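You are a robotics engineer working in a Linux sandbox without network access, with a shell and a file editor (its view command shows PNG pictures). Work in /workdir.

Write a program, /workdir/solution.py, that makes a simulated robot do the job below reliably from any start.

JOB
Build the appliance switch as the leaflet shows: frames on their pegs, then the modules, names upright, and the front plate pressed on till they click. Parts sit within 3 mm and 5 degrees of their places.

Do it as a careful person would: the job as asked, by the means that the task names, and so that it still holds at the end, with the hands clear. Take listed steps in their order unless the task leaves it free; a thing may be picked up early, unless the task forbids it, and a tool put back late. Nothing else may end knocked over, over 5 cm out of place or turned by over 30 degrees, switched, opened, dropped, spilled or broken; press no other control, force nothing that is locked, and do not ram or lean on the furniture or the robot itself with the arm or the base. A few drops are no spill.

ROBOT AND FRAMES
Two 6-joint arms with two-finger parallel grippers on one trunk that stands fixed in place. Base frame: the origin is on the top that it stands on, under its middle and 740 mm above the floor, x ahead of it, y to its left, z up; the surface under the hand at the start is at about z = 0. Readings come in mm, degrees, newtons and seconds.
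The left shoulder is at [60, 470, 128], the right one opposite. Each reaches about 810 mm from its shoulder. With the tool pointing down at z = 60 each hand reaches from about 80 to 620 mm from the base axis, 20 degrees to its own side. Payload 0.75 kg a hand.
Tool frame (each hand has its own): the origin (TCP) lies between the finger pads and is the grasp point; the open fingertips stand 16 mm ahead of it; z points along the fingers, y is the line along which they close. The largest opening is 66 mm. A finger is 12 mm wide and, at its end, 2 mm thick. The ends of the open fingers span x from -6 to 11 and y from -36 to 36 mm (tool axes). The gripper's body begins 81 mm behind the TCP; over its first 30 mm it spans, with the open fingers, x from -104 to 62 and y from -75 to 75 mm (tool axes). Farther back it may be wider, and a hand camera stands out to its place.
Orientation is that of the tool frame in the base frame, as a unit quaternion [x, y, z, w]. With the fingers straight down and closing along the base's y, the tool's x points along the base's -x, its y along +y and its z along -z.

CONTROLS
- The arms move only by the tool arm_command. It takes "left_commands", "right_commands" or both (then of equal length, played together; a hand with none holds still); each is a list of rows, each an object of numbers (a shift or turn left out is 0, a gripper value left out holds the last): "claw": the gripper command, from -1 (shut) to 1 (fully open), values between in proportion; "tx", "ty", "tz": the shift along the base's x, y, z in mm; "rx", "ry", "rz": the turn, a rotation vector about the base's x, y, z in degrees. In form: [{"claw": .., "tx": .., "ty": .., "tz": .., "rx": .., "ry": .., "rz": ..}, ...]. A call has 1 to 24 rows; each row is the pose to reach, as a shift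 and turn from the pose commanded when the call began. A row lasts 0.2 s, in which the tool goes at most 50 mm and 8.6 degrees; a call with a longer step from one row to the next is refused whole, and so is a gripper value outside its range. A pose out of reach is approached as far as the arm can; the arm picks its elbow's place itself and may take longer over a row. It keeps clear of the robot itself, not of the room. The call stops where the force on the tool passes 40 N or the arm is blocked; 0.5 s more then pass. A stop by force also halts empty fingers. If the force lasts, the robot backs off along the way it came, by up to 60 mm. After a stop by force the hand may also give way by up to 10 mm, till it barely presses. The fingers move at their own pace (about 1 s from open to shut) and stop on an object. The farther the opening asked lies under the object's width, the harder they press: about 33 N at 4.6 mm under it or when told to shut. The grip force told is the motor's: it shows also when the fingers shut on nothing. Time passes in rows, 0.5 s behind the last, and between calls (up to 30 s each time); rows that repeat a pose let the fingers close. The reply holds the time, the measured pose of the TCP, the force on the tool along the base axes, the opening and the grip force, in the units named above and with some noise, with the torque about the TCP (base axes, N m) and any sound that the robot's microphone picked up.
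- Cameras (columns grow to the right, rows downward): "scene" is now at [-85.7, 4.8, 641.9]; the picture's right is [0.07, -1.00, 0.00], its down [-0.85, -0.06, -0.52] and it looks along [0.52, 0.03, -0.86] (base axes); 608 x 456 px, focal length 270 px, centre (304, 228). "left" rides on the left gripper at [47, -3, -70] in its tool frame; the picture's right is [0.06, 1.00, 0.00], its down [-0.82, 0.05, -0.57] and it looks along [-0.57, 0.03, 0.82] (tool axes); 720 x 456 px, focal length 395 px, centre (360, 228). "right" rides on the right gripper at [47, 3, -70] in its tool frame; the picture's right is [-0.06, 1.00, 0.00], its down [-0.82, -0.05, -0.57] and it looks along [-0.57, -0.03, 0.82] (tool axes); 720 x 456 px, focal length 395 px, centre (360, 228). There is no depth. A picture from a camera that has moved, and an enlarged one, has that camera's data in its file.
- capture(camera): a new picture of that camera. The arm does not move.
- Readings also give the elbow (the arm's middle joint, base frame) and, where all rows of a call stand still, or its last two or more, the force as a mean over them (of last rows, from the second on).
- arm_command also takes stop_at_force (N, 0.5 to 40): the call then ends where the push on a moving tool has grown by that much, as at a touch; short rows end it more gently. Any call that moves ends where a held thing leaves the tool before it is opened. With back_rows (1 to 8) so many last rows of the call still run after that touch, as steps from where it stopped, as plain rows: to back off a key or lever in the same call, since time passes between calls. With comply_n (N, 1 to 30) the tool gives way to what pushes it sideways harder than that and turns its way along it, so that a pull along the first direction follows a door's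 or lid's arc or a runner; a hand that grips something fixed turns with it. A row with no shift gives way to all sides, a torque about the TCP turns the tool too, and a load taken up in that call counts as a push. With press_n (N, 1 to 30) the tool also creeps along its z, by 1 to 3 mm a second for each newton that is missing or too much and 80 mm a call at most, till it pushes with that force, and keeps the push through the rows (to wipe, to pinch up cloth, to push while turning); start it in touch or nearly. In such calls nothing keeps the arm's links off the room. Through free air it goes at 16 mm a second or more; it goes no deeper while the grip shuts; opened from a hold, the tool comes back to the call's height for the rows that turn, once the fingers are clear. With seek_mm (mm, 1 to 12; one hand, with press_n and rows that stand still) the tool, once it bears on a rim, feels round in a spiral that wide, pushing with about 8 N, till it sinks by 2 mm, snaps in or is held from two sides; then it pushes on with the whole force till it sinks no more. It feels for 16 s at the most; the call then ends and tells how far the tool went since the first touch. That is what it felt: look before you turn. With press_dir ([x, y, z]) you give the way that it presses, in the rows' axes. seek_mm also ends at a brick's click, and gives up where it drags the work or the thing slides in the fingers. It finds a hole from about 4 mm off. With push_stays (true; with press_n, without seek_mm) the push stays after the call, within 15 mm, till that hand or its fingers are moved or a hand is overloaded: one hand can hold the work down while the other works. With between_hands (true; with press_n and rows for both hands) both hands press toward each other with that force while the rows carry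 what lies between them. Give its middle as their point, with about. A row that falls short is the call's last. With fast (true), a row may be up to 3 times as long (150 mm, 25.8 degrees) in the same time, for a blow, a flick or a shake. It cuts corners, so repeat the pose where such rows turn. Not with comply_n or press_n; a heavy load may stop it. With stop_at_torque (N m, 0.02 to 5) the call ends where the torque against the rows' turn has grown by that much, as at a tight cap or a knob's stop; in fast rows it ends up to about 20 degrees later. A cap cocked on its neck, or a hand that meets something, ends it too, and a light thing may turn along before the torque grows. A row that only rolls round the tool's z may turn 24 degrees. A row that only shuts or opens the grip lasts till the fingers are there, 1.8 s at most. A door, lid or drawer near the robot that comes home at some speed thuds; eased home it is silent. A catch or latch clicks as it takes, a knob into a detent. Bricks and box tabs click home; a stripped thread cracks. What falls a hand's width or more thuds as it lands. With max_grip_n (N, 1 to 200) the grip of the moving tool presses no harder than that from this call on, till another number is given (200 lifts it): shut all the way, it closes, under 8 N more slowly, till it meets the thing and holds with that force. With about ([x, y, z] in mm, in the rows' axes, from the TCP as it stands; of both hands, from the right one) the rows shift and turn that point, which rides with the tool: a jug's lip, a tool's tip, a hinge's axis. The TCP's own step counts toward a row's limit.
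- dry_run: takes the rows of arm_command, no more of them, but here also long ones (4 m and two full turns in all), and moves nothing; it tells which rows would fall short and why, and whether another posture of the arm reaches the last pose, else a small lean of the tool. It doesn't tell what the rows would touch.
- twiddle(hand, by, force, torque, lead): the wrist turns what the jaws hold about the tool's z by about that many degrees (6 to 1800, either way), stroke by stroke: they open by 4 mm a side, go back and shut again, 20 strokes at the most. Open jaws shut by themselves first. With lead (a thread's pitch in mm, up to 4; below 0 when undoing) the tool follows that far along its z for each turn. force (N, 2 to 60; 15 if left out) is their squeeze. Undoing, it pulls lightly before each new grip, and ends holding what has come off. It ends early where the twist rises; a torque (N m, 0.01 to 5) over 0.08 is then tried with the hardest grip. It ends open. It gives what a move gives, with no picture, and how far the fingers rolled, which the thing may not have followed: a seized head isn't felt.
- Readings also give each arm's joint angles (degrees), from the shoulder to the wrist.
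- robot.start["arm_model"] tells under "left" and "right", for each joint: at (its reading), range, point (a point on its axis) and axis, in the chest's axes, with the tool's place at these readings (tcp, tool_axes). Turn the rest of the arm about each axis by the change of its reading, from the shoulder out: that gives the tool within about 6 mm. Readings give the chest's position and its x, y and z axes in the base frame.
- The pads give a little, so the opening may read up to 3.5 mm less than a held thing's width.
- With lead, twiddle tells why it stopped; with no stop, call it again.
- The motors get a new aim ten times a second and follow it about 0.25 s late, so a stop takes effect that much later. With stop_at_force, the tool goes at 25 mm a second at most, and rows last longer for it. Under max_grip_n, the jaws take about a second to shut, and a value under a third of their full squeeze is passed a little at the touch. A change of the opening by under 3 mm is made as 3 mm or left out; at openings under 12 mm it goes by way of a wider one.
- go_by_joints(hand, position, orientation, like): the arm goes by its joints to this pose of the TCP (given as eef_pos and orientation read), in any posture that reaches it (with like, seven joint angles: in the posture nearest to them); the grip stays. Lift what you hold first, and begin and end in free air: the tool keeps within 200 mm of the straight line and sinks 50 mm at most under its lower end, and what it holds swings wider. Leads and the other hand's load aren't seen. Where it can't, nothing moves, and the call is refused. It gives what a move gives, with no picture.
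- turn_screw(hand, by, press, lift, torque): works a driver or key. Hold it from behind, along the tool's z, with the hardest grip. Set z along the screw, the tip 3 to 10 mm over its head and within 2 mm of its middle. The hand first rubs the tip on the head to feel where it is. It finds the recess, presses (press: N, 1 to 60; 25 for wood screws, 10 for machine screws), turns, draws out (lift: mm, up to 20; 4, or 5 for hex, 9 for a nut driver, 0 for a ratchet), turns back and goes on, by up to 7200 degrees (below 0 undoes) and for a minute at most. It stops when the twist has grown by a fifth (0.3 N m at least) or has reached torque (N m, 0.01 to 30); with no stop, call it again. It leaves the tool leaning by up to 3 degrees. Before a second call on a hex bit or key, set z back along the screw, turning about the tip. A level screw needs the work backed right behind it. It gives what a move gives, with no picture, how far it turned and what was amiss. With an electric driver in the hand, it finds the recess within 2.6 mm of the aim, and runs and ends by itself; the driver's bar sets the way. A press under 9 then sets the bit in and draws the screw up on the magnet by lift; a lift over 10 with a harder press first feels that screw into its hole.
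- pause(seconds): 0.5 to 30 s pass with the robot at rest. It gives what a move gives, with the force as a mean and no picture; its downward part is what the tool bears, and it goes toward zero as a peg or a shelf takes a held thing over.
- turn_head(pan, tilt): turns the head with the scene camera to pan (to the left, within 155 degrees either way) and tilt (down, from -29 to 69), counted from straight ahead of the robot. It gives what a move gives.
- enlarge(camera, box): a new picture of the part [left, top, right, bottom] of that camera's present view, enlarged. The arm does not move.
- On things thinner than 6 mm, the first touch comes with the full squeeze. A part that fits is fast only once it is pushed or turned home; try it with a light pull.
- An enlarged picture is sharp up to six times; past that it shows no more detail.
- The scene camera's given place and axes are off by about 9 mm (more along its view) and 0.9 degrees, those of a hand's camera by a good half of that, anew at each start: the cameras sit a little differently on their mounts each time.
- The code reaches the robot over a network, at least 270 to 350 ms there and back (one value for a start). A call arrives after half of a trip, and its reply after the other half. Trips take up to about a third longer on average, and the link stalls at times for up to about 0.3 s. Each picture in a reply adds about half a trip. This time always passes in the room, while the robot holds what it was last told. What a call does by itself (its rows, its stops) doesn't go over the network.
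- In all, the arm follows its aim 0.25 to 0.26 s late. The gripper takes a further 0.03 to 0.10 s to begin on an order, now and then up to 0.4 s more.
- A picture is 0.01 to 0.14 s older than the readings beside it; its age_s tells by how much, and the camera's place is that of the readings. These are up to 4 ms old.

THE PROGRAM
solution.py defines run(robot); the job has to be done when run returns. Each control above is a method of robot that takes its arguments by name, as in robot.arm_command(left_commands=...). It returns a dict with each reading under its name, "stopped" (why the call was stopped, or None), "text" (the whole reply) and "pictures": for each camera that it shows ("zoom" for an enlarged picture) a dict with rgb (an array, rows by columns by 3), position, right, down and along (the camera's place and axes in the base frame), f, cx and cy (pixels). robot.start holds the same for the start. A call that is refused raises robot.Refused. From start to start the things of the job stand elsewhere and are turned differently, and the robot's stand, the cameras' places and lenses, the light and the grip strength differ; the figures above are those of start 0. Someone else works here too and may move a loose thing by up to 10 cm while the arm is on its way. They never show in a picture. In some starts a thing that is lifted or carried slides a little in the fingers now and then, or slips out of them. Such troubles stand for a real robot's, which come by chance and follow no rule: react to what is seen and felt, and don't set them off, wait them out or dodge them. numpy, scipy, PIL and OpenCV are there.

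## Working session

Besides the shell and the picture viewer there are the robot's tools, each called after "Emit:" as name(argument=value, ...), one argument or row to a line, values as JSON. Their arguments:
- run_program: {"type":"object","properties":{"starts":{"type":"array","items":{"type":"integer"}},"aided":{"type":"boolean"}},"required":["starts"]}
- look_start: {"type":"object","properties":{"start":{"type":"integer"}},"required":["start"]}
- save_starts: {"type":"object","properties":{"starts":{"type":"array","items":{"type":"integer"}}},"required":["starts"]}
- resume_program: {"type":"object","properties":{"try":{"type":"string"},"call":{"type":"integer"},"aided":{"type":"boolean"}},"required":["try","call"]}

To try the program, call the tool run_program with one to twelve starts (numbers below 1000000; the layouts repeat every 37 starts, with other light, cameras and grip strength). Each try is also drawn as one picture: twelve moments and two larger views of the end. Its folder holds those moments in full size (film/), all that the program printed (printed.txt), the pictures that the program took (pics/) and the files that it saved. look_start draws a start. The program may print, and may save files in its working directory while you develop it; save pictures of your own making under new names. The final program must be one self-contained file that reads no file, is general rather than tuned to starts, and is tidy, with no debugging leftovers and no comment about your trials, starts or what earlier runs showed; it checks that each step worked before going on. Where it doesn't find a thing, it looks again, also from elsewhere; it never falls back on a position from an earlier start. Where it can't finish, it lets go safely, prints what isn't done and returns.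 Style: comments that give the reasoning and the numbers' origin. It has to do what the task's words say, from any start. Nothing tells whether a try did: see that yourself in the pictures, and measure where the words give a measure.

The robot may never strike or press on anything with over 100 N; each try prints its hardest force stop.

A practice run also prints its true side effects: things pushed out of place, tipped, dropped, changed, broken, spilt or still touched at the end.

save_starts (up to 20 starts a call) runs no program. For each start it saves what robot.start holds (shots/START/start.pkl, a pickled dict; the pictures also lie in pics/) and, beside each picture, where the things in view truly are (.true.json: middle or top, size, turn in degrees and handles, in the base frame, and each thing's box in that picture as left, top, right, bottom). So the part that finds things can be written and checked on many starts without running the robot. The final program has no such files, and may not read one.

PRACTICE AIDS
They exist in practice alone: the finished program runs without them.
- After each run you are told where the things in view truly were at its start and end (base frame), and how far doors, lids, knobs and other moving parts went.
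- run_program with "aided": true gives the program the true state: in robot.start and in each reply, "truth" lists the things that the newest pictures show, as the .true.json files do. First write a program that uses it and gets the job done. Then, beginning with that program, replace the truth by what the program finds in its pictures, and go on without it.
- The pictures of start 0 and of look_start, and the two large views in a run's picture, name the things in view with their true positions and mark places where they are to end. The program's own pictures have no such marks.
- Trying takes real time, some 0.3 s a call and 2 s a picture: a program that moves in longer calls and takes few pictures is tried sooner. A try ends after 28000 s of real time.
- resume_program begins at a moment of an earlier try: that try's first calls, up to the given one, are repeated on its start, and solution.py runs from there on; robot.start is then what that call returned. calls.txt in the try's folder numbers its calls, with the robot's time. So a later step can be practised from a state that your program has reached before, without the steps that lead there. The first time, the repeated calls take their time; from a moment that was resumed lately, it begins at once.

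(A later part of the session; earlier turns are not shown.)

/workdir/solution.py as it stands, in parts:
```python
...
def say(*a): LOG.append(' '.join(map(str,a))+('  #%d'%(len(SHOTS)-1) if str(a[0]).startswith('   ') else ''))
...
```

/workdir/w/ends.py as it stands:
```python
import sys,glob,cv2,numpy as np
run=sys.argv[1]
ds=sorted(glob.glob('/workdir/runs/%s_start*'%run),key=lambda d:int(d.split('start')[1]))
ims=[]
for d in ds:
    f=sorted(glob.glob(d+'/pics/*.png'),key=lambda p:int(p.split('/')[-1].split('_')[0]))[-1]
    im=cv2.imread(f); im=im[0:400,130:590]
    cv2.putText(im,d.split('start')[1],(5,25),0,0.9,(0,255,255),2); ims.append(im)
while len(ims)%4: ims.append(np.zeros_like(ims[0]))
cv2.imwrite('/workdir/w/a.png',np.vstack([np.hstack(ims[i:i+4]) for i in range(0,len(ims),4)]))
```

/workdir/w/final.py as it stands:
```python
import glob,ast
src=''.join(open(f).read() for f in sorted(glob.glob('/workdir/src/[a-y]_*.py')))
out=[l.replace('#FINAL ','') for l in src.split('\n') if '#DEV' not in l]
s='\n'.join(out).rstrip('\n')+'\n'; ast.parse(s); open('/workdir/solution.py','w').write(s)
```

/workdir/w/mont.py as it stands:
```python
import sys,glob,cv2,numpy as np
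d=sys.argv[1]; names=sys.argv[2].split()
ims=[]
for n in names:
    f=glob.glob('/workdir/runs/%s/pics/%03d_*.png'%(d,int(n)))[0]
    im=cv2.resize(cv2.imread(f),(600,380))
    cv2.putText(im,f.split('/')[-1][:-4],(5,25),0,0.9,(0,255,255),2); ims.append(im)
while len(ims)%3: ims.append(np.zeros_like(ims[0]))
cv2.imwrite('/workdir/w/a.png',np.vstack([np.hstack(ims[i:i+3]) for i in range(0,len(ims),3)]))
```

Emit:
resume_program(
  try="030_start116",
  call=469,
)

```text
start 116: the program ran to its end; ended at 1071 s after 103 calls; force stops 0; side effects: none; picture: runs/041_start116/film.png
truly, at the start (base frame, mm): grid frame middle [211.0, 198.0, 12.0], turned -91.0 degrees; grid frame middle [295.0, 215.0, 12.0], turned -90.0 degrees; red switch module middle [274.0, -302.0, 20.0], turned -79.0 degrees; fuse module middle [186.0, -169.0, 18.0], turned -71.0 degrees; black switch module middle [297.0, -184.0, 20.0], turned -73.0 degrees; fuse module middle [89.0, -98.0, 18.0], turned -104.0 degrees; blue switch module middle [374.0, -349.0, 20.0], turned -57.0 degrees; fuse module middle [207.0, -264.0, 12.0], turned 77.0 degrees; green switch module middle [281.0, -232.0, 20.0], turned -90.0 degrees; fuse module middle [99.0, -305.0, 18.0], turned -54.0 degrees; brass front plate middle [307.0, 397.0, 8.0], turned 23.0 degrees; grid switch leaflet middle [467.0, -77.0, 133.0], turned -97.0 degrees
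truly, at the end (base frame, mm): red switch module middle [270.0, 28.0, 52.0], turned -90.0 degrees; fuse module middle [211.0, 2.0, 51.0], turned -89.0 degrees; black switch module middle [271.0, 2.0, 52.0], turned -90.0 degrees; fuse module middle [210.0, 27.0, 51.0], turned -90.0 degrees; blue switch module middle [270.0, -23.0, 52.0], turned -90.0 degrees; fuse module middle [211.0, -47.0, 51.0], turned 90.0 degrees; green switch module middle [271.0, -48.0, 52.0], turned -90.0 degrees; fuse module middle [211.0, -23.0, 51.0], turned -90.0 degrees; brass front plate middle [240.0, -10.0, 54.0], turned 90.0 degrees; insulating tape middle [590.0, -510.0, 10.0], turned -90.0 degrees; grid switch leaflet middle [467.0, -77.0, 133.0], turned -97.0 degrees
The switch is built.
```

```bash
cd /workdir; d=$(ls -d runs/0*_start116 | tail -1); echo $d; sed -n '/OFFSET/,$p' $d/log.txt | grep -v "down\| N \[.* $\|box \|held" | cut -c1-150; python3 w/final.py; python3 w/lint.py; awk 'length>100' solution.py; diff w/final_v23.py solution.py
```

```text
runs/041_start116
OFFSET (0, 5, 0, 0, 0, 0)
     aligned [-0.4 -1.3 22.  -0.4 -0.  -0.2] F [1.6, -5.6, 11.7] o24.0 c44 
   placed 0.83 229 [ 0.3 -0.1  2.  -0.2 -0.5  0.3] False  #23
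   placed 0.91 224 [-0.4 -0.5  1.6  0.3 -0.5 -0.3] False  #24
     28 N [-1.2  0.1 -0.3 -0.2  0.  -0.1] F [-6.5, 5.2, 23.8] o0.0 c69 ['heard: snap']
   placed 0.88 188 [-0.1 -0.6  0.3  0.2 -0.3  0. ] True  #25
once: ['_slot', '__len__', 'run']
undefined: set()
unused in propose {'score'}
unused in withdraw {'_slot'}
attrs never read: set()
1139c1139,1143
<         self.nominal = self.local = pose(place)
---
>         self.nominal = pose(place)
>         self.clear()
> 
>     def clear(self):
>         self.local = self.nominal
1141c1145,1146
<         self.tried = []         # the holds with which it has been pressed
---
>         self.tried = []         # the holds with which the hand has come to press its part
>         self.presses = 0        # how often it has pressed
1751,1753c1756,1758
<         # A module may lean in its window. A plate that has caught on the chamfer of an outer
<         # module's head leans by 4 degrees; it gets one press to slide down before it is taken off.
<         aside, tilt = (5, 15) if slot.frame else (2.5, 7 if len(slot.tried) < 2 else 4)
---
>         # A module may lean in its window. A plate that has caught on the modules' heads leans by up
>         # to 8 degrees; it is hard to get hold of there, so it is first shoved toward its place.
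>         aside, tilt = (5, 15) if slot.frame else (6, 10) if len(slot.tried) < 9 else (2.5, 4)
1758c1763
<         elif not slot.home and len(slot.tried) > 4 and in_line and off[2] < 1.2:
---
>         elif not slot.home and slot.presses > 3 and in_line and off[2] < 1.2:
1768c1773,1774
<             slot.filled, slot.local, slot.tried, self.dropped = False, slot.nominal, [], True
---
>             slot.clear()
>             self.dropped = True
1773a1780,1807
>     def shove(self, slot, row, T):
>         """Pushes the plate in where its outline stands out most, if it does, so that it drops
>         round the modules. At tool pose T the shut fingers touch the middle of the seated plate."""
>         arm, options = self.hold.arm, []
>         for side in (X, -X, Y, -Y):
>             for along in (0, -45, 45):
>                 point = 73 * side + along * np.cross(Z, side)       # the plate is 146 mm square
>                 off = apply(slot.local, point) - point
>                 # A push off a side's middle turns the plate, which only a turned plate is to get.
>                 options.append((off @ side - abs(along) / 60, side, point, off))
>         proud, side, point, off = max(options, key=rating)
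>         if proud < 1:
>             return False
>         # The tips go 6 mm below the edge. There the fingers reach out 6.5 mm along x and 3.5 mm
>         # along y; they aim 0.5 mm farther, as the modules stop the plate once it has dropped.
>         out = row[:3, :3] @ side
>         end = shifted(T, row[:3, :3] @ (point + side * (6, 3, 0)) + Z * (off[2] - 6))
>         start = shifted(end, out * (off @ side + 8))
>         self.travel(arm, shifted(start, Z * 30))
>         arm.move(start, 1.5, 8)
>         for beyond in range(5):     # the soft arm lags under load; 4 mm make less than 10 N
>             arm.follow(arm.line(arm.T, shifted(end, -out * beyond), 2), touching=True)
>             if (apply(arm.T, TIP) - apply(end, TIP)) @ out < 0.3:
>                 break
>         arm.move(start, 3, 5, tries=1, touching=True)
>         arm.move(shifted(start, Z * 40), 6, tries=1)
>         return True
> 
1791a1826,1828
>             # On its catches a plate lies up to 3 mm high; a higher one rests on a module's head.
>             if slot.local[2, 3] > 3.5 and self.shove(slot, row, T):
>                 return
1797c1834,1835
<         press(arm, T, FIRM + 8 * len(slot.tried), -4)
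---
>         slot.presses += 1
>         press(arm, T, FIRM + 8 * slot.presses, -4)
```

```bash
cd /workdir; cp solution.py w/final_v24.py; cp -r src w/src_v24; grep -c "DEV\|say(\|sabotage" solution.py
```

```text
0
```

Emit:
run_program(
  starts=[123,124,125,126,127,128,129,130,131,132,133,134],
)

```text
start 123: the program ran to its end; ended at 1118 s after 600 calls; force stops 0; side effects: none; picture: runs/042_start123/film.png
truly, at the start (base frame, mm): grid frame middle [136.0, 301.0, 4.0], turned -54.0 degrees; grid frame middle [317.0, 369.0, 11.0], turned -78.0 degrees; red switch module middle [350.0, -193.0, 12.0], turned -173.0 degrees; fuse module middle [196.0, -44.0, 18.0], turned -83.0 degrees; black switch module middle [376.0, -81.0, 20.0], turned -72.0 degrees; fuse module middle [214.0, -114.0, 18.0], turned -80.0 degrees; blue switch module middle [460.0, -144.0, 20.0], turned -105.0 degrees; fuse module middle [244.0, -187.0, 18.0], turned -74.0 degrees; green switch module middle [395.0, -137.0, 20.0], turned -91.0 degrees; fuse module middle [205.0, -255.0, 18.0], turned -79.0 degrees; brass front plate middle [268.0, 551.0, 8.0], turned -21.0 degrees; grid switch leaflet middle [515.0, 197.0, 133.0], turned -91.0 degrees
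truly, at the end (base frame, mm): red switch module middle [321.0, 127.0, 52.0], turned -90.0 degrees; fuse module middle [261.0, 127.0, 51.0], turned -90.0 degrees; black switch module middle [321.0, 102.0, 52.0], turned -90.0 degrees; fuse module middle [261.0, 102.0, 51.0], turned -90.0 degrees; blue switch module middle [320.0, 77.0, 52.0], turned -90.0 degrees; fuse module middle [261.0, 77.0, 51.0], turned -90.0 degrees; green switch module middle [320.0, 52.0, 52.0], turned -90.0 degrees; fuse module middle [261.0, 52.0, 51.0], turned -90.0 degrees; brass front plate middle [290.0, 90.0, 54.0], turned -90.0 degrees; grid switch leaflet middle [515.0, 197.0, 133.0], turned -91.0 degrees
The switch is built.

start 124: the program ran to its end; ended at 1151 s after 584 calls; force stops 0; side effects: none; picture: runs/042_start124/film.png
truly, at the start (base frame, mm): grid frame middle [167.0, 256.0, 4.0], turned -64.0 degrees; grid frame middle [359.0, 247.0, 12.0], turned -96.0 degrees; red switch module middle [435.0, -134.0, 12.0], turned -52.0 degrees; fuse module middle [262.0, -111.0, 12.0], turned 8.0 degrees; black switch module middle [350.0, -120.0, 12.0], turned 9.0 degrees; fuse module middle [158.0, -95.0, 18.0], turned -111.0 degrees; blue switch module middle [476.0, -316.0, 20.0], turned -105.0 degrees; fuse module middle [244.0, -222.0, 18.0], turned -106.0 degrees; green switch module middle [362.0, -230.0, 20.0], turned -75.0 degrees; fuse module middle [142.0, -320.0, 18.0], turned -100.0 degrees; brass front plate middle [332.0, 464.0, 8.0], turned -74.0 degrees; grid switch leaflet middle [550.0, 162.0, 133.0], turned -88.0 degrees
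truly, at the end (base frame, mm): red switch module middle [320.0, 77.0, 52.0], turned -90.0 degrees; fuse module middle [259.0, 52.0, 51.0], turned -90.0 degrees; black switch module middle [320.0, 52.0, 52.0], turned -90.0 degrees; fuse module middle [259.0, 77.0, 51.0], turned -90.0 degrees; blue switch module middle [321.0, 27.0, 52.0], turned -90.0 degrees; fuse module middle [260.0, 27.0, 51.0], turned -90.0 degrees; green switch module middle [321.0, 2.0, 52.0], turned -90.0 degrees; fuse module middle [260.0, 2.0, 51.0], turned -90.0 degrees; brass front plate middle [290.0, 40.0, 54.0], turned -90.0 degrees; grid switch leaflet middle [550.0, 162.0, 133.0], turned -88.0 degrees
The switch is built.

start 125: the program ran to its end; ended at 1356 s after 679 calls; force stops 0; side effects: none; picture: runs/042_start125/film.png
truly, at the start (base frame, mm): grid frame middle [145.0, 178.0, 4.0], turned -118.0 degrees; grid frame middle [321.0, 265.0, 12.0], turned -90.0 degrees; red switch module middle [435.0, -256.0, 20.0], turned -60.0 degrees; fuse module middle [283.0, -99.0, 18.0], turned -92.0 degrees; black switch module middle [363.0, -114.0, 20.0], turned -110.0 degrees; fuse module middle [268.0, -152.0, 18.0], turned -80.0 degrees; blue switch module middle [353.0, -334.0, 12.0], turned 54.0 degrees; fuse module middle [161.0, -118.0, 12.0], turned 78.0 degrees; green switch module middle [409.0, -179.0, 12.0], turned 19.0 degrees; fuse module middle [266.0, -207.0, 18.0], turned -54.0 degrees; brass front plate middle [370.0, 467.0, 8.0], turned -37.0 degrees; grid switch leaflet middle [531.0, 122.0, 133.0], turned -83.0 degrees
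truly, at the end (base frame, mm): red switch module middle [320.0, 77.0, 52.0], turned -90.0 degrees; fuse module middle [260.0, 77.0, 51.0], turned -90.0 degrees; black switch module middle [320.0, 52.0, 52.0], turned -90.0 degrees; fuse module middle [261.0, 52.0, 50.0], turned -90.0 degrees; blue switch module middle [320.0, 27.0, 52.0], turned -90.0 degrees; fuse module middle [260.0, 3.0, 51.0], turned 89.0 degrees; green switch module middle [321.0, 2.0, 52.0], turned -89.0 degrees; fuse module middle [261.0, 28.0, 51.0], turned -90.0 degrees; brass front plate middle [290.0, 40.0, 54.0], turned -90.0 degrees; grid switch leaflet middle [531.0, 122.0, 133.0], turned -83.0 degrees
black switch: the right arm stopped in row 3 (right hand): the held thing left the tool; the commanded pose is now the measured one
The switch is built.

start 126: the program ran to its end; ended at 986 s after 515 calls; force stops 0; side effects: none; picture: runs/042_start126/film.png
truly, at the start (base frame, mm): grid frame middle [177.0, 232.0, 4.0], turned -53.0 degrees; grid frame middle [334.0, 249.0, 12.0], turned -90.0 degrees; red switch module middle [356.0, -258.0, 20.0], turned -84.0 degrees; fuse module middle [341.0, -163.0, 18.0], turned -115.0 degrees; black switch module middle [399.0, -105.0, 20.0], turned -82.0 degrees; fuse module middle [152.0, -139.0, 18.0], turned -55.0 degrees; blue switch module middle [482.0, -325.0, 12.0], turned 41.0 degrees; fuse module middle [134.0, -206.0, 18.0], turned -76.0 degrees; green switch module middle [436.0, -158.0, 20.0], turned -92.0 degrees; fuse module middle [377.0, -314.0, 18.0], turned -126.0 degrees; brass front plate middle [300.0, 453.0, 8.0], turned -145.0 degrees; grid switch leaflet middle [597.0, 57.0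, 133.0], turned -86.0 degrees
truly, at the end (base frame, mm): red switch module middle [319.0, 77.0, 52.0], turned -90.0 degrees; fuse module middle [259.0, 77.0, 51.0], turned -90.0 degrees; black switch module middle [319.0, 52.0, 52.0], turned -90.0 degrees; fuse module middle [259.0, 53.0, 51.0], turned -90.0 degrees; blue switch module middle [319.0, 27.0, 52.0], turned -90.0 degrees; fuse module middle [259.0, 28.0, 51.0], turned -90.0 degrees; green switch module middle [319.0, 2.0, 52.0], turned -90.0 degrees; fuse module middle [260.0, 3.0, 51.0], turned -90.0 degrees; brass front plate middle [290.0, 40.0, 54.0], turned -90.0 degrees
The switch is built.

start 127: the program ran to its end; ended at 1146 s after 602 calls; force stops 0; side effects: none; picture: runs/042_start127/film.png
truly, at the start (base frame, mm): grid frame middle [152.0, 85.0, 4.0], turned -97.0 degrees; grid frame middle [317.0, 215.0, 12.0], turned -89.0 degrees; red switch module middle [453.0, -199.0, 20.0], turned -109.0 degrees; fuse module middle [156.0, -145.0, 18.0], turned -62.0 degrees; black switch module middle [369.0, -158.0, 12.0], turned -77.0 degrees; fuse module middle [247.0, -229.0, 18.0], turned -95.0 degrees; blue switch module middle [415.0, -383.0, 20.0], turned -89.0 degrees; fuse module middle [222.0, -304.0, 18.0], turned -91.0 degrees; green switch module middle [341.0, -211.0, 20.0], turned -92.0 degrees; fuse module middle [305.0, -405.0, 18.0], turned -62.0 degrees; brass front plate middle [279.0, 412.0, 8.0], turned -102.0 degrees; grid switch leaflet middle [568.0, 53.0, 133.0], turned -95.0 degrees
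truly, at the end (base frame, mm): red switch module middle [319.0, 28.0, 52.0], turned -90.0 degrees; fuse module middle [259.0, 27.0, 50.0], turned -90.0 degrees; black switch module middle [319.0, 2.0, 52.0], turned -90.0 degrees; fuse module middle [259.0, 3.0, 51.0], turned -90.0 degrees; blue switch module middle [319.0, -22.0, 52.0], turned -90.0 degrees; fuse module middle [260.0, -22.0, 51.0], turned -90.0 degrees; green switch module middle [319.0, -48.0, 52.0], turned -90.0 degrees; fuse module middle [259.0, -47.0, 51.0], turned -90.0 degrees; brass front plate middle [290.0, -10.0, 54.0], turned -90.0 degrees
black switch: the right arm stopped in row 24 (right hand): the held thing left the tool; the commanded pose is now the measured one
front plate: the plate is no longer where it was
The switch is built.

start 128: the program ran to its end; ended at 1049 s after 533 calls; force stops 0; side effects: none; picture: runs/042_start128/film.png
truly, at the start (base frame, mm): grid frame middle [205.0, 167.0, 9.0], turned -97.0 degrees; grid frame middle [417.0, 138.0, 4.0], turned -80.0 degrees; red switch module middle [361.0, -355.0, 20.0], turned -98.0 degrees; fuse module middle [182.0, -227.0, 18.0], turned -120.0 degrees; black switch module middle [352.0, -233.0, 20.0], turned -68.0 degrees; fuse module middle [177.0, -287.0, 12.0], turned 97.0 degrees; blue switch module middle [453.0, -426.0, 20.0], turned -114.0 degrees; fuse module middle [263.0, -264.0, 18.0], turned -84.0 degrees; green switch module middle [388.0, -286.0, 20.0], turned -77.0 degrees; fuse module middle [357.0, -435.0, 12.0], turned 143.0 degrees; brass front plate middle [386.0, 353.0, 8.0], turned -101.0 degrees; grid switch leaflet middle [545.0, -162.0, 133.0], turned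 -90.0 degrees; insulating tape middle [640.0, -560.0, 10.0], turned -90.0 degrees; valve actuator middle [265.0, 825.0, 26.0], turned -90.0 degrees
truly, at the end (base frame, mm): grid frame middle [320.0, -60.0, 50.0], turned -90.0 degrees; red switch module middle [321.0, -23.0, 52.0], turned -90.0 degrees; fuse module middle [261.0, -23.0, 51.0], turned -90.0 degrees; black switch module middle [321.0, -48.0, 52.0], turned -90.0 degrees; fuse module middle [260.0, -72.0, 51.0], turned 90.0 degrees; blue switch module middle [321.0, -72.0, 52.0], turned -90.0 degrees; fuse module middle [261.0, -48.0, 51.0], turned -90.0 degrees; green switch module middle [321.0, -98.0, 52.0], turned -90.0 degrees; fuse module middle [261.0, -98.0, 51.0], turned -90.0 degrees; brass front plate middle [290.0, -60.0, 54.0], turned -90.0 degrees; grid switch leaflet middle [545.0, -162.0, 133.0], turned -90.0 degrees; valve actuator middle [265.0, 825.0, 26.0], turned -90.0 degrees
The switch is built.

start 129: the program ran to its end; ended at 926 s after 482 calls; force stops 0; side effects: none; picture: runs/042_start129/film.png
truly, at the start (base frame, mm): grid frame middle [140.0, 55.0, 4.0], turned -105.0 degrees; grid frame middle [432.0, 178.0, 4.0], turned -60.0 degrees; red switch module middle [358.0, -360.0, 20.0], turned -82.0 degrees; fuse module middle [272.0, -207.0, 18.0], turned -111.0 degrees; black switch module middle [346.0, -211.0, 20.0], turned -90.0 degrees; fuse module middle [166.0, -211.0, 18.0], turned -122.0 degrees; blue switch module middle [406.0, -438.0, 20.0], turned -82.0 degrees; fuse module middle [193.0, -361.0, 18.0], turned -54.0 degrees; green switch module middle [360.0, -301.0, 20.0], turned -89.0 degrees; fuse module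 middle [316.0, -435.0, 12.0], turned 160.0 degrees; brass front plate middle [261.0, 408.0, 8.0], turned 166.0 degrees; grid switch leaflet middle [516.0, -124.0, 133.0], turned -86.0 degrees; insulating tape middle [640.0, -560.0, 10.0], turned -90.0 degrees
truly, at the end (base frame, mm): grid frame middle [260.0, -60.0, 50.0], turned -90.0 degrees; red switch module middle [320.0, -23.0, 52.0], turned -90.0 degrees; fuse module middle [260.0, -22.0, 51.0], turned -90.0 degrees; black switch module middle [319.0, -48.0, 52.0], turned -90.0 degrees; fuse module middle [259.0, -48.0, 51.0], turned -90.0 degrees; blue switch module middle [319.0, -73.0, 52.0], turned -90.0 degrees; fuse module middle [260.0, -73.0, 50.0], turned -90.0 degrees; green switch module middle [319.0, -98.0, 52.0], turned -90.0 degrees; fuse module middle [259.0, -98.0, 50.0], turned -90.0 degrees; brass front plate middle [290.0, -60.0, 54.0], turned -90.0 degrees; grid switch leaflet middle [516.0, -124.0, 133.0], turned -86.0 degrees; valve actuator middle [265.0, 825.0, 26.0], turned -90.0 degrees
The switch is built.

start 130: the program ran to its end; ended at 1065 s after 537 calls; force stops 0; side effects: none; picture: runs/042_start130/film.png
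truly, at the start (base frame, mm): grid frame middle [97.0, 119.0, 4.0], turned -111.0 degrees; grid frame middle [328.0, 235.0, 12.0], turned -85.0 degrees; red switch module middle [382.0, -307.0, 20.0], turned -102.0 degrees; fuse module middle [150.0, -183.0, 18.0], turned -71.0 degrees; black switch module middle [304.0, -172.0, 20.0], turned -106.0 degrees; fuse module middle [236.0, -238.0, 12.0], turned -74.0 degrees; blue switch module middle [318.0, -378.0, 20.0], turned -82.0 degrees; fuse module middle [315.0, -268.0, 18.0], turned -126.0 degrees; green switch module middle [393.0, -232.0, 20.0], turned -97.0 degrees; fuse module middle [163.0, -329.0, 18.0], turned -120.0 degrees; brass front plate middle [280.0, 429.0, 8.0], turned 30.0 degrees; grid switch leaflet middle [555.0, 15.0, 133.0], turned -86.0 degrees; insulating tape middle [590.0, -510.0, 10.0], turned -90.0 degrees
truly, at the end (base frame, mm): red switch module middle [270.0, 28.0, 52.0], turned -90.0 degrees; fuse module middle [211.0, 28.0, 51.0], turned -90.0 degrees; black switch module middle [270.0, 3.0, 52.0], turned -90.0 degrees; fuse module middle [210.0, -47.0, 51.0], turned -90.0 degrees; blue switch module middle [270.0, -22.0, 52.0], turned -90.0 degrees; fuse module middle [211.0, 2.0, 51.0], turned -90.0 degrees; green switch module middle [270.0, -47.0, 52.0], turned -91.0 degrees; fuse module middle [211.0, -23.0, 51.0], turned -90.0 degrees; brass front plate middle [240.0, -10.0, 54.0], turned 90.0 degrees; insulating tape middle [590.0, -510.0, 10.0], turned -90.0 degrees
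front plate: the left arm does not get there
front plate: the left arm does not get there
The switch is built.

start 131: the program ran to its end; ended at 995 s after 509 calls; force stops 0; side effects: none; picture: runs/042_start131/film.png
truly, at the start (base frame, mm): grid frame middle [136.0, 58.0, 4.0], turned -81.0 degrees; grid frame middle [365.0, 131.0, 12.0], turned -98.0 degrees; red switch module middle [432.0, -356.0, 20.0], turned -90.0 degrees; fuse module middle [144.0, -118.0, 18.0], turned -61.0 degrees; black switch module middle [331.0, -193.0, 20.0], turned -87.0 degrees; fuse module middle [231.0, -254.0, 18.0], turned -96.0 degrees; blue switch module middle [352.0, -406.0, 12.0], turned 171.0 degrees; fuse module middle [131.0, -249.0, 18.0], turned -62.0 degrees; green switch module middle [358.0, -309.0, 20.0], turned -129.0 degrees; fuse module middle [248.0, -462.0, 12.0], turned 122.0 degrees; brass front plate middle [286.0, 440.0, 8.0], turned -151.0 degrees; grid switch leaflet middle [582.0, -75.0, 133.0], turned -85.0 degrees; insulating tape middle [640.0, -560.0, 10.0], turned -90.0 degrees; valve actuator middle [265.0, 825.0, 26.0], turned -90.0 degrees
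truly, at the end (base frame, mm): grid frame middle [320.0, -60.0, 50.0], turned -90.0 degrees; grid frame middle [260.0, -60.0, 50.0], turned -90.0 degrees; red switch module middle [321.0, -22.0, 52.0], turned -90.0 degrees; fuse module middle [259.0, -22.0, 51.0], turned -90.0 degrees; black switch module middle [321.0, -47.0, 52.0], turned -90.0 degrees; fuse module middle [259.0, -47.0, 51.0], turned -90.0 degrees; blue switch module middle [321.0, -72.0, 52.0], turned -90.0 degrees; fuse module middle [260.0, -72.0, 51.0], turned -90.0 degrees; green switch module middle [320.0, -97.0, 52.0], turned -90.0 degrees; fuse module middle [260.0, -97.0, 51.0], turned 90.0 degrees; brass front plate middle [290.0, -60.0, 54.0], turned -90.0 degrees; valve actuator middle [265.0, 825.0, 26.0], turned -90.0 degrees
The switch is built.

start 132: the program ran to its end; ended at 1226 s after 631 calls; force stops 0; side effects: none; picture: runs/042_start132/film.png
truly, at the start (base frame, mm): grid frame middle [162.0, 263.0, 4.0], turned -93.0 degrees; grid frame middle [341.0, 250.0, 12.0], turned -89.0 degrees; red switch module middle [426.0, -212.0, 20.0], turned -92.0 degrees; fuse module middle [174.0, -75.0, 18.0], turned -126.0 degrees; black switch module middle [360.0, -106.0, 20.0], turned -81.0 degrees; fuse module middle [219.0, -171.0, 18.0], turned -78.0 degrees; blue switch module middle [357.0, -280.0, 12.0], turned 66.0 degrees; fuse module middle [263.0, -235.0, 12.0], turned 56.0 degrees; green switch module middle [339.0, -197.0, 12.0], turned 70.0 degrees; fuse module middle [173.0, -330.0, 18.0], turned -120.0 degrees; brass front plate middle [316.0, 477.0, 8.0], turned -74.0 degrees; grid switch leaflet middle [525.0, 64.0, 133.0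], turned -83.0 degrees
truly, at the end (base frame, mm): red switch module middle [319.0, 78.0, 52.0], turned -90.0 degrees; fuse module middle [259.0, 77.0, 51.0], turned -90.0 degrees; black switch module middle [320.0, 53.0, 52.0], turned -90.0 degrees; fuse module middle [259.0, 52.0, 51.0], turned -90.0 degrees; blue switch module middle [319.0, 27.0, 52.0], turned -90.0 degrees; fuse module middle [259.0, 27.0, 51.0], turned -90.0 degrees; green switch module middle [319.0, 2.0, 52.0], turned -90.0 degrees; fuse module middle [259.0, 2.0, 50.0], turned -90.0 degrees; brass front plate middle [290.0, 40.0, 54.0], turned -90.0 degrees
fuse 1: the fuse is no longer where it was
The switch is built.

start 133: the program ran to its end; ended at 942 s after 500 calls; force stops 0; side effects: none; picture: runs/042_start133/film.png
truly, at the start (base frame, mm): grid frame middle [146.0, 241.0, 4.0], turned -77.0 degrees; grid frame middle [288.0, 233.0, 12.0], turned -91.0 degrees; red switch module middle [346.0, -240.0, 12.0], turned 74.0 degrees; fuse module middle [145.0, -77.0, 18.0], turned -120.0 degrees; black switch module middle [384.0, -121.0, 20.0], turned -116.0 degrees; fuse module middle [231.0, -140.0, 18.0], turned -63.0 degrees; blue switch module middle [443.0, -191.0, 20.0], turned -106.0 degrees; fuse module middle [149.0, -218.0, 12.0], turned 15.0 degrees; green switch module middle [346.0, -182.0, 20.0], turned -108.0 degrees; fuse module middle [171.0, -329.0, 18.0], turned -95.0 degrees; brass front plate middle [252.0, 441.0, 8.0], turned -178.0 degrees; grid switch leaflet middle [568.0, 102.0, 133.0], turned -80.0 degrees
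truly, at the end (base frame, mm): red switch module middle [320.0, 77.0, 52.0], turned -90.0 degrees; fuse module middle [259.0, 77.0, 50.0], turned -90.0 degrees; black switch module middle [321.0, 52.0, 52.0], turned -90.0 degrees; fuse module middle [260.0, 52.0, 50.0], turned -90.0 degrees; blue switch module middle [321.0, 27.0, 52.0], turned -90.0 degrees; fuse module middle [261.0, 2.0, 51.0], turned 91.0 degrees; green switch module middle [321.0, 3.0, 52.0], turned -90.0 degrees; fuse module middle [260.0, 27.0, 51.0], turned -90.0 degrees; brass front plate middle [290.0, 40.0, 54.0], turned -90.0 degrees
The switch is built.

start 134: the program ran to its end; ended at 1541 s after 763 calls; force stops 0; side effects: none; picture: runs/042_start134/film.png
truly, at the start (base frame, mm): grid frame middle [194.0, 186.0, 8.0], turned -96.0 degrees; grid frame middle [370.0, 197.0, 12.0], turned -87.0 degrees; red switch module middle [434.0, -375.0, 12.0], turned -32.0 degrees; fuse module middle [179.0, -200.0, 18.0], turned -87.0 degrees; black switch module middle [403.0, -227.0, 12.0], turned 103.0 degrees; fuse module middle [254.0, -250.0, 18.0], turned -94.0 degrees; blue switch module middle [361.0, -396.0, 20.0], turned -116.0 degrees; fuse module middle [152.0, -311.0, 12.0], turned 34.0 degrees; green switch module middle [358.0, -295.0, 20.0], turned -83.0 degrees; fuse module middle [290.0, -351.0, 12.0], turned 3.0 degrees; brass front plate middle [284.0, 394.0, 8.0], turned -91.0 degrees; grid switch leaflet middle [594.0, -63.0, 133.0], turned -96.0 degrees; insulating tape middle [640.0, -560.0, 10.0], turned -90.0 degrees
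truly, at the end (base frame, mm): grid frame middle [320.0, -60.0, 50.0], turned -90.0 degrees; grid frame middle [260.0, -60.0, 50.0], turned -90.0 degrees; red switch module middle [321.0, -22.0, 52.0], turned -90.0 degrees; fuse module middle [261.0, -22.0, 51.0], turned -90.0 degrees; black switch module middle [320.0, -47.0, 52.0], turned -91.0 degrees; fuse module middle [260.0, -47.0, 51.0], turned -90.0 degrees; blue switch module middle [321.0, -72.0, 52.0], turned -90.0 degrees; fuse module middle [261.0, -97.0, 51.0], turned 90.0 degrees; green switch module middle [320.0, -97.0, 52.0], turned -90.0 degrees; fuse module middle [261.0, -72.0, 51.0], turned -90.0 degrees; brass front plate middle [290.0, -60.0, 54.0], turned -90.0 degrees; valve actuator middle [265.0, 825.0, 26.0], turned -90.0 degrees
green switch: the right arm stopped in row 3 (right hand): the held thing left the tool; the commanded pose is now the measured one
The switch is built.
```

```bash
cd /workdir; for s in 125 127 134 130; do echo $s; ls runs/042_start$s/pics/*.png | sed 's/.*\///;s/.png//;s/_right/r/;s/_left/l/' | sort -n | tail -n +23 | tr '\n' ' '; echo; done; python3 w/ends.py 042
```

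```text
125
058l 068l 073l 077l 094l 098l 105l 108l 112l 128l 133r 141r 144r 149r 169r 173r 183r 188r 190r 200r 202r 204r 206r 212l 214l 216l 219l 221l 223l 225l 228l 230l 233r 235r 241l 257l 261r 265r 273r 276r 290r 300r 305r 319r 325r 334r 340r 355r 359r 366r 370r 374r 397r 401r 411r 415r 432r 441r 447r 450r 474r 478l 494l 500r 508r 513r 517r 531r 534r 542r 547r 551r 571r 574r 583r 587r 591r 613r 618r 626r 633r 637r 661r 666l 684l 687l 696l 700l 702l 714l 720l 736l 
127
059l 069l 078l 083l 096l 101l 110l 113l 118l 132l 137r 144r 149r 153r 170r 186r 207r 210r 215r 223r 228r 245r 252r 262r 264r 266r 268r 274l 276l 278l 280l 282l 284l 286l 291r 297r 302r 306r 324r 327r 336r 341r 345r 366r 369r 376r 381r 384r 405r 408r 416r 420r 425r 448r 451r 459r 462r 465r 487r 491r 499r 502r 504r 524r 528r 538r 541r 545r 569r 575l 579r 581r 583r 585r 589l 591l 593l 595l 597l 599l 602l 604l 608l 616l 620l 624l 636l 639l 656l 
134
059l 069l 074l 076l 092l 095l 102l 106l 109l 129l 135r 143r 149r 166r 176r 179r 184r 209r 214r 224r 229r 243r 250r 255r 269r 272r 282r 284r 298r 304r 310r 322r 328r 336r 341r 355r 357r 366r 370r 373r 394r 397r 405r 415r 417r 419r 421r 427l 429l 431l 433l 435l 437l 439l 442l 444l 447r 449r 452r 454r 456r 458r 461l 463l 465l 467l 469l 471l 473l 475l 478l 480l 483r 485r 489r 498r 503r 517r 518r 525r 529r 532r 555r 559r 566r 569r 573r 596r 600r 607r 611r 615r 637r 642r 650r 654r 658r 680r 683r 686r 694r 697r 701r 719r 722r 724r 731r 736r 740r 764r 770l 779l 782l 786l 794l 800r 822r 
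130
059l 067l 072l 076l 093l 098l 108l 113l 118l 134l 139r 146r 150r 154r 173r 178r 186r 191r 196r 217r 221r 229r 233r 237r 255r 259r 268r 271r 274r 297r 300r 309r 312r 316r 335r 338r 346r 351r 355r 372r 375r 382r 387r 391r 414r 421r 429r 434r 453r 456r 466r 471r 474r 495r 501l 509l 513l 516l 527l 532l 545l 560r 574r 591r 
```

View /workdir/w/a.png

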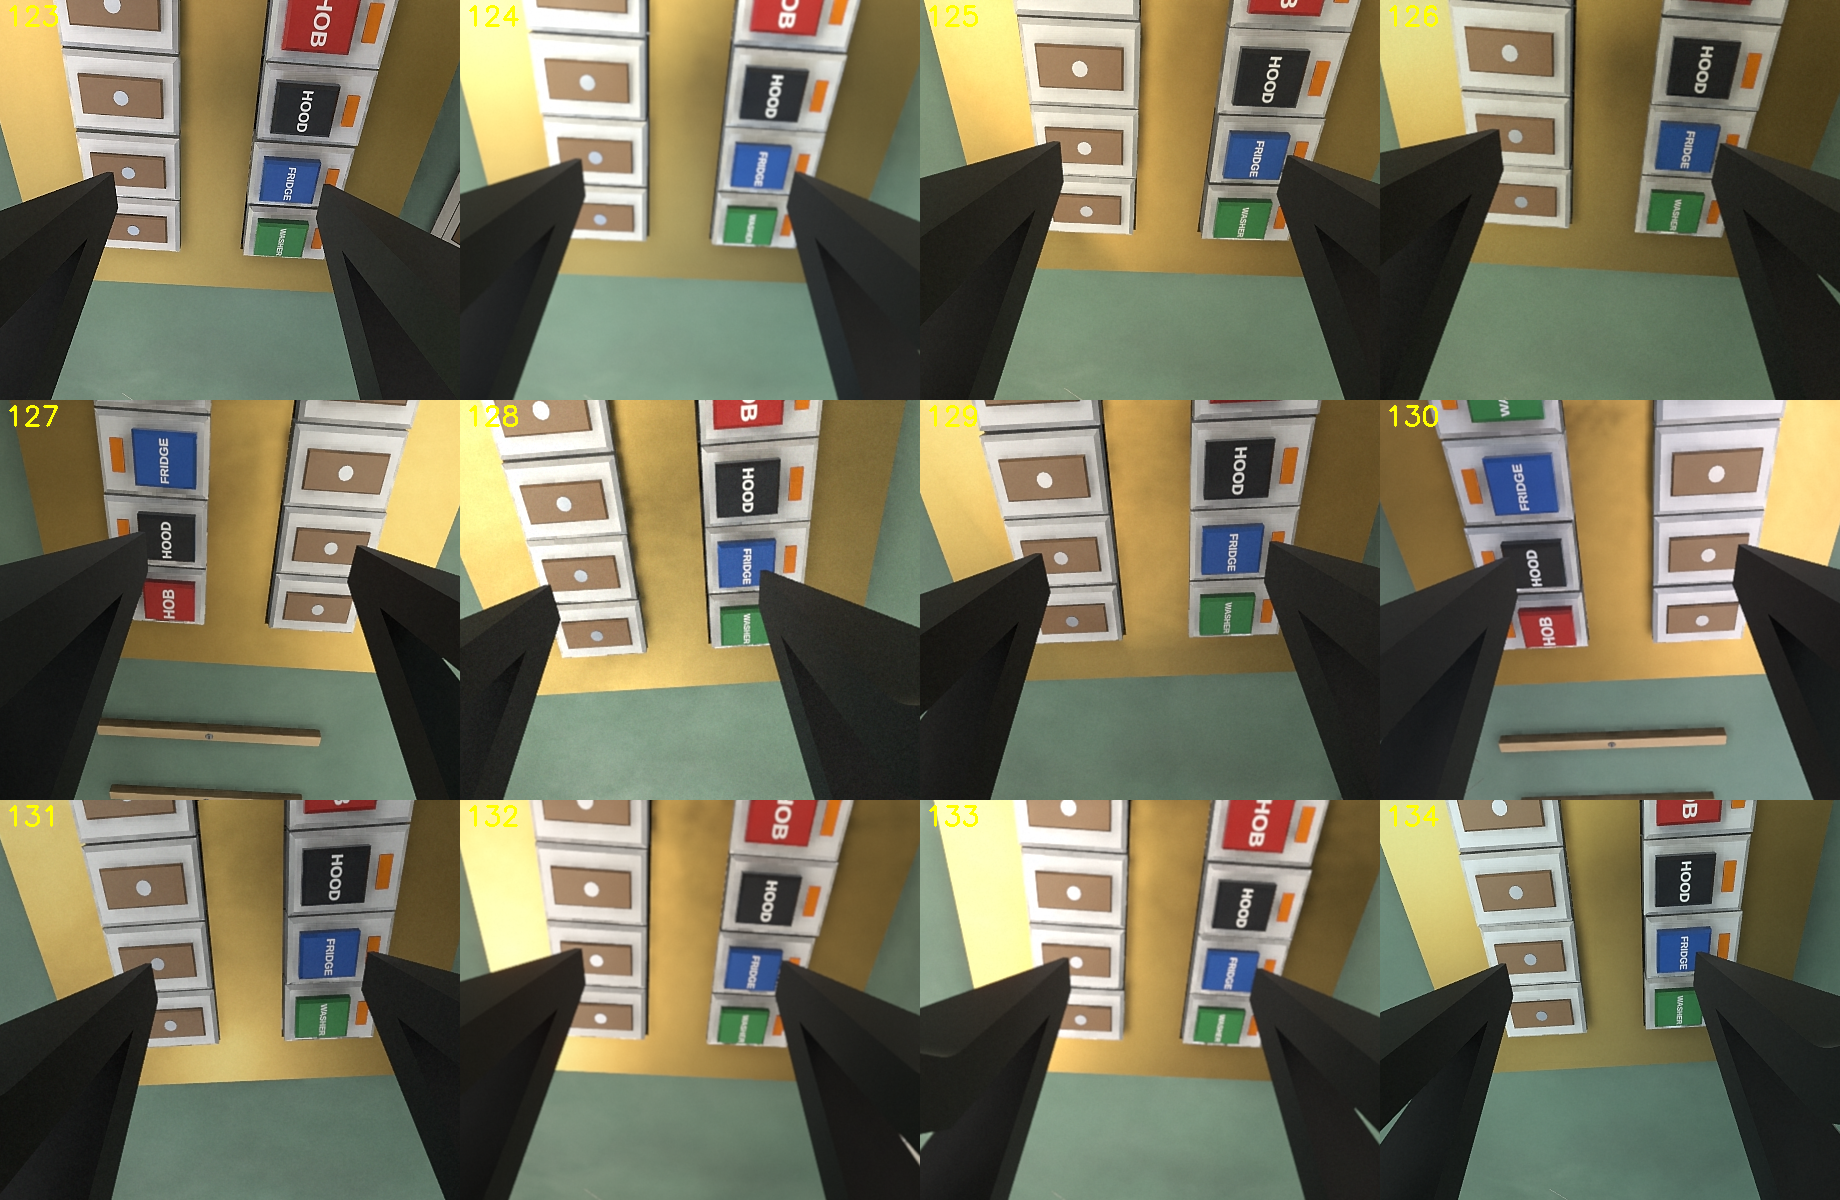

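```bash
cd /workdir; python3 w/mont.py 042_start125 "183 188 190 225 233 241"; cp w/a.png /tmp/1.png; python3 w/mont.py 042_start127 "245 252 291"; cp w/a.png /tmp/2.png; python3 w/mont.py 042_start134 "397 405 442 478 489 498"; cp w/a.png /tmp/3.png; python3 w/mont.py 042_start130 "527 532 545";  python3 - <<'E'
import cv2,numpy as np
a=np.vstack([cv2.imread(f) for f in ('/tmp/1.png','/tmp/2.png','/tmp/3.png','/workdir/w/a.png')])
cv2.imwrite('/workdir/w/a.png',cv2.resize(a,None,fx=0.78,fy=0.78))
E
```

```text
(no output)
```

View /workdir/w/a.png

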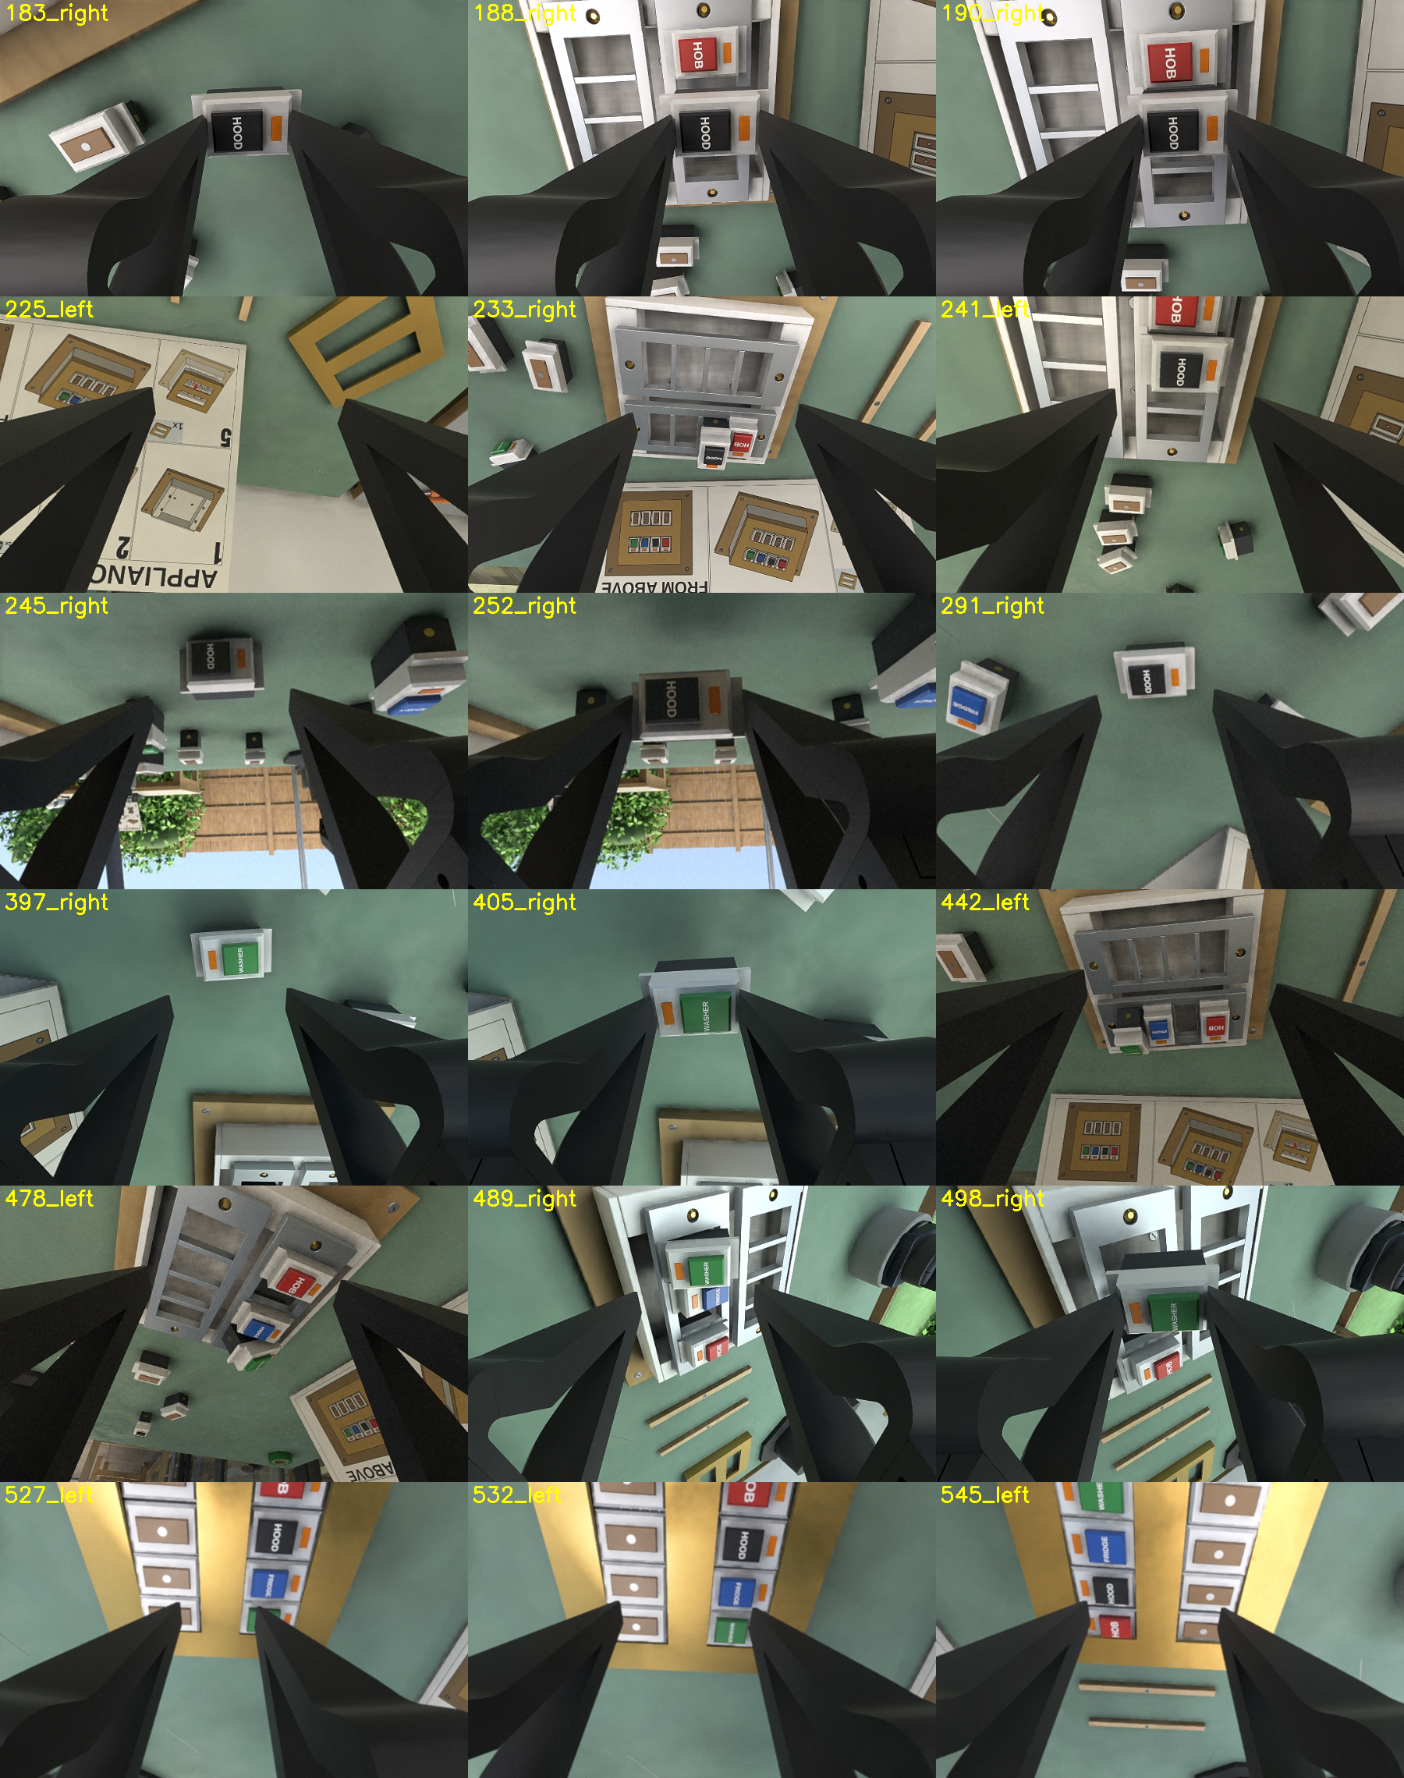

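```bash
cd /workdir; python3 w/mont.py 042_start134 "214 224 229 243 250 255 269 272 282 284 298 304 310 322 328 336 341 355";  python3 - <<'E'
import cv2,numpy as np
a=cv2.imread('/workdir/w/a.png'); cv2.imwrite('/workdir/w/a.png',cv2.resize(a,None,fx=0.72,fy=0.72))
E
ls w/*.png | head -30; ls pics shots | head
```

```text
w/a.png
w/b.png
w/m0.png
w/m1.png
w/m2.png
w/m3.png
pics:

shots:
0
1
10
11
12
13
14
```

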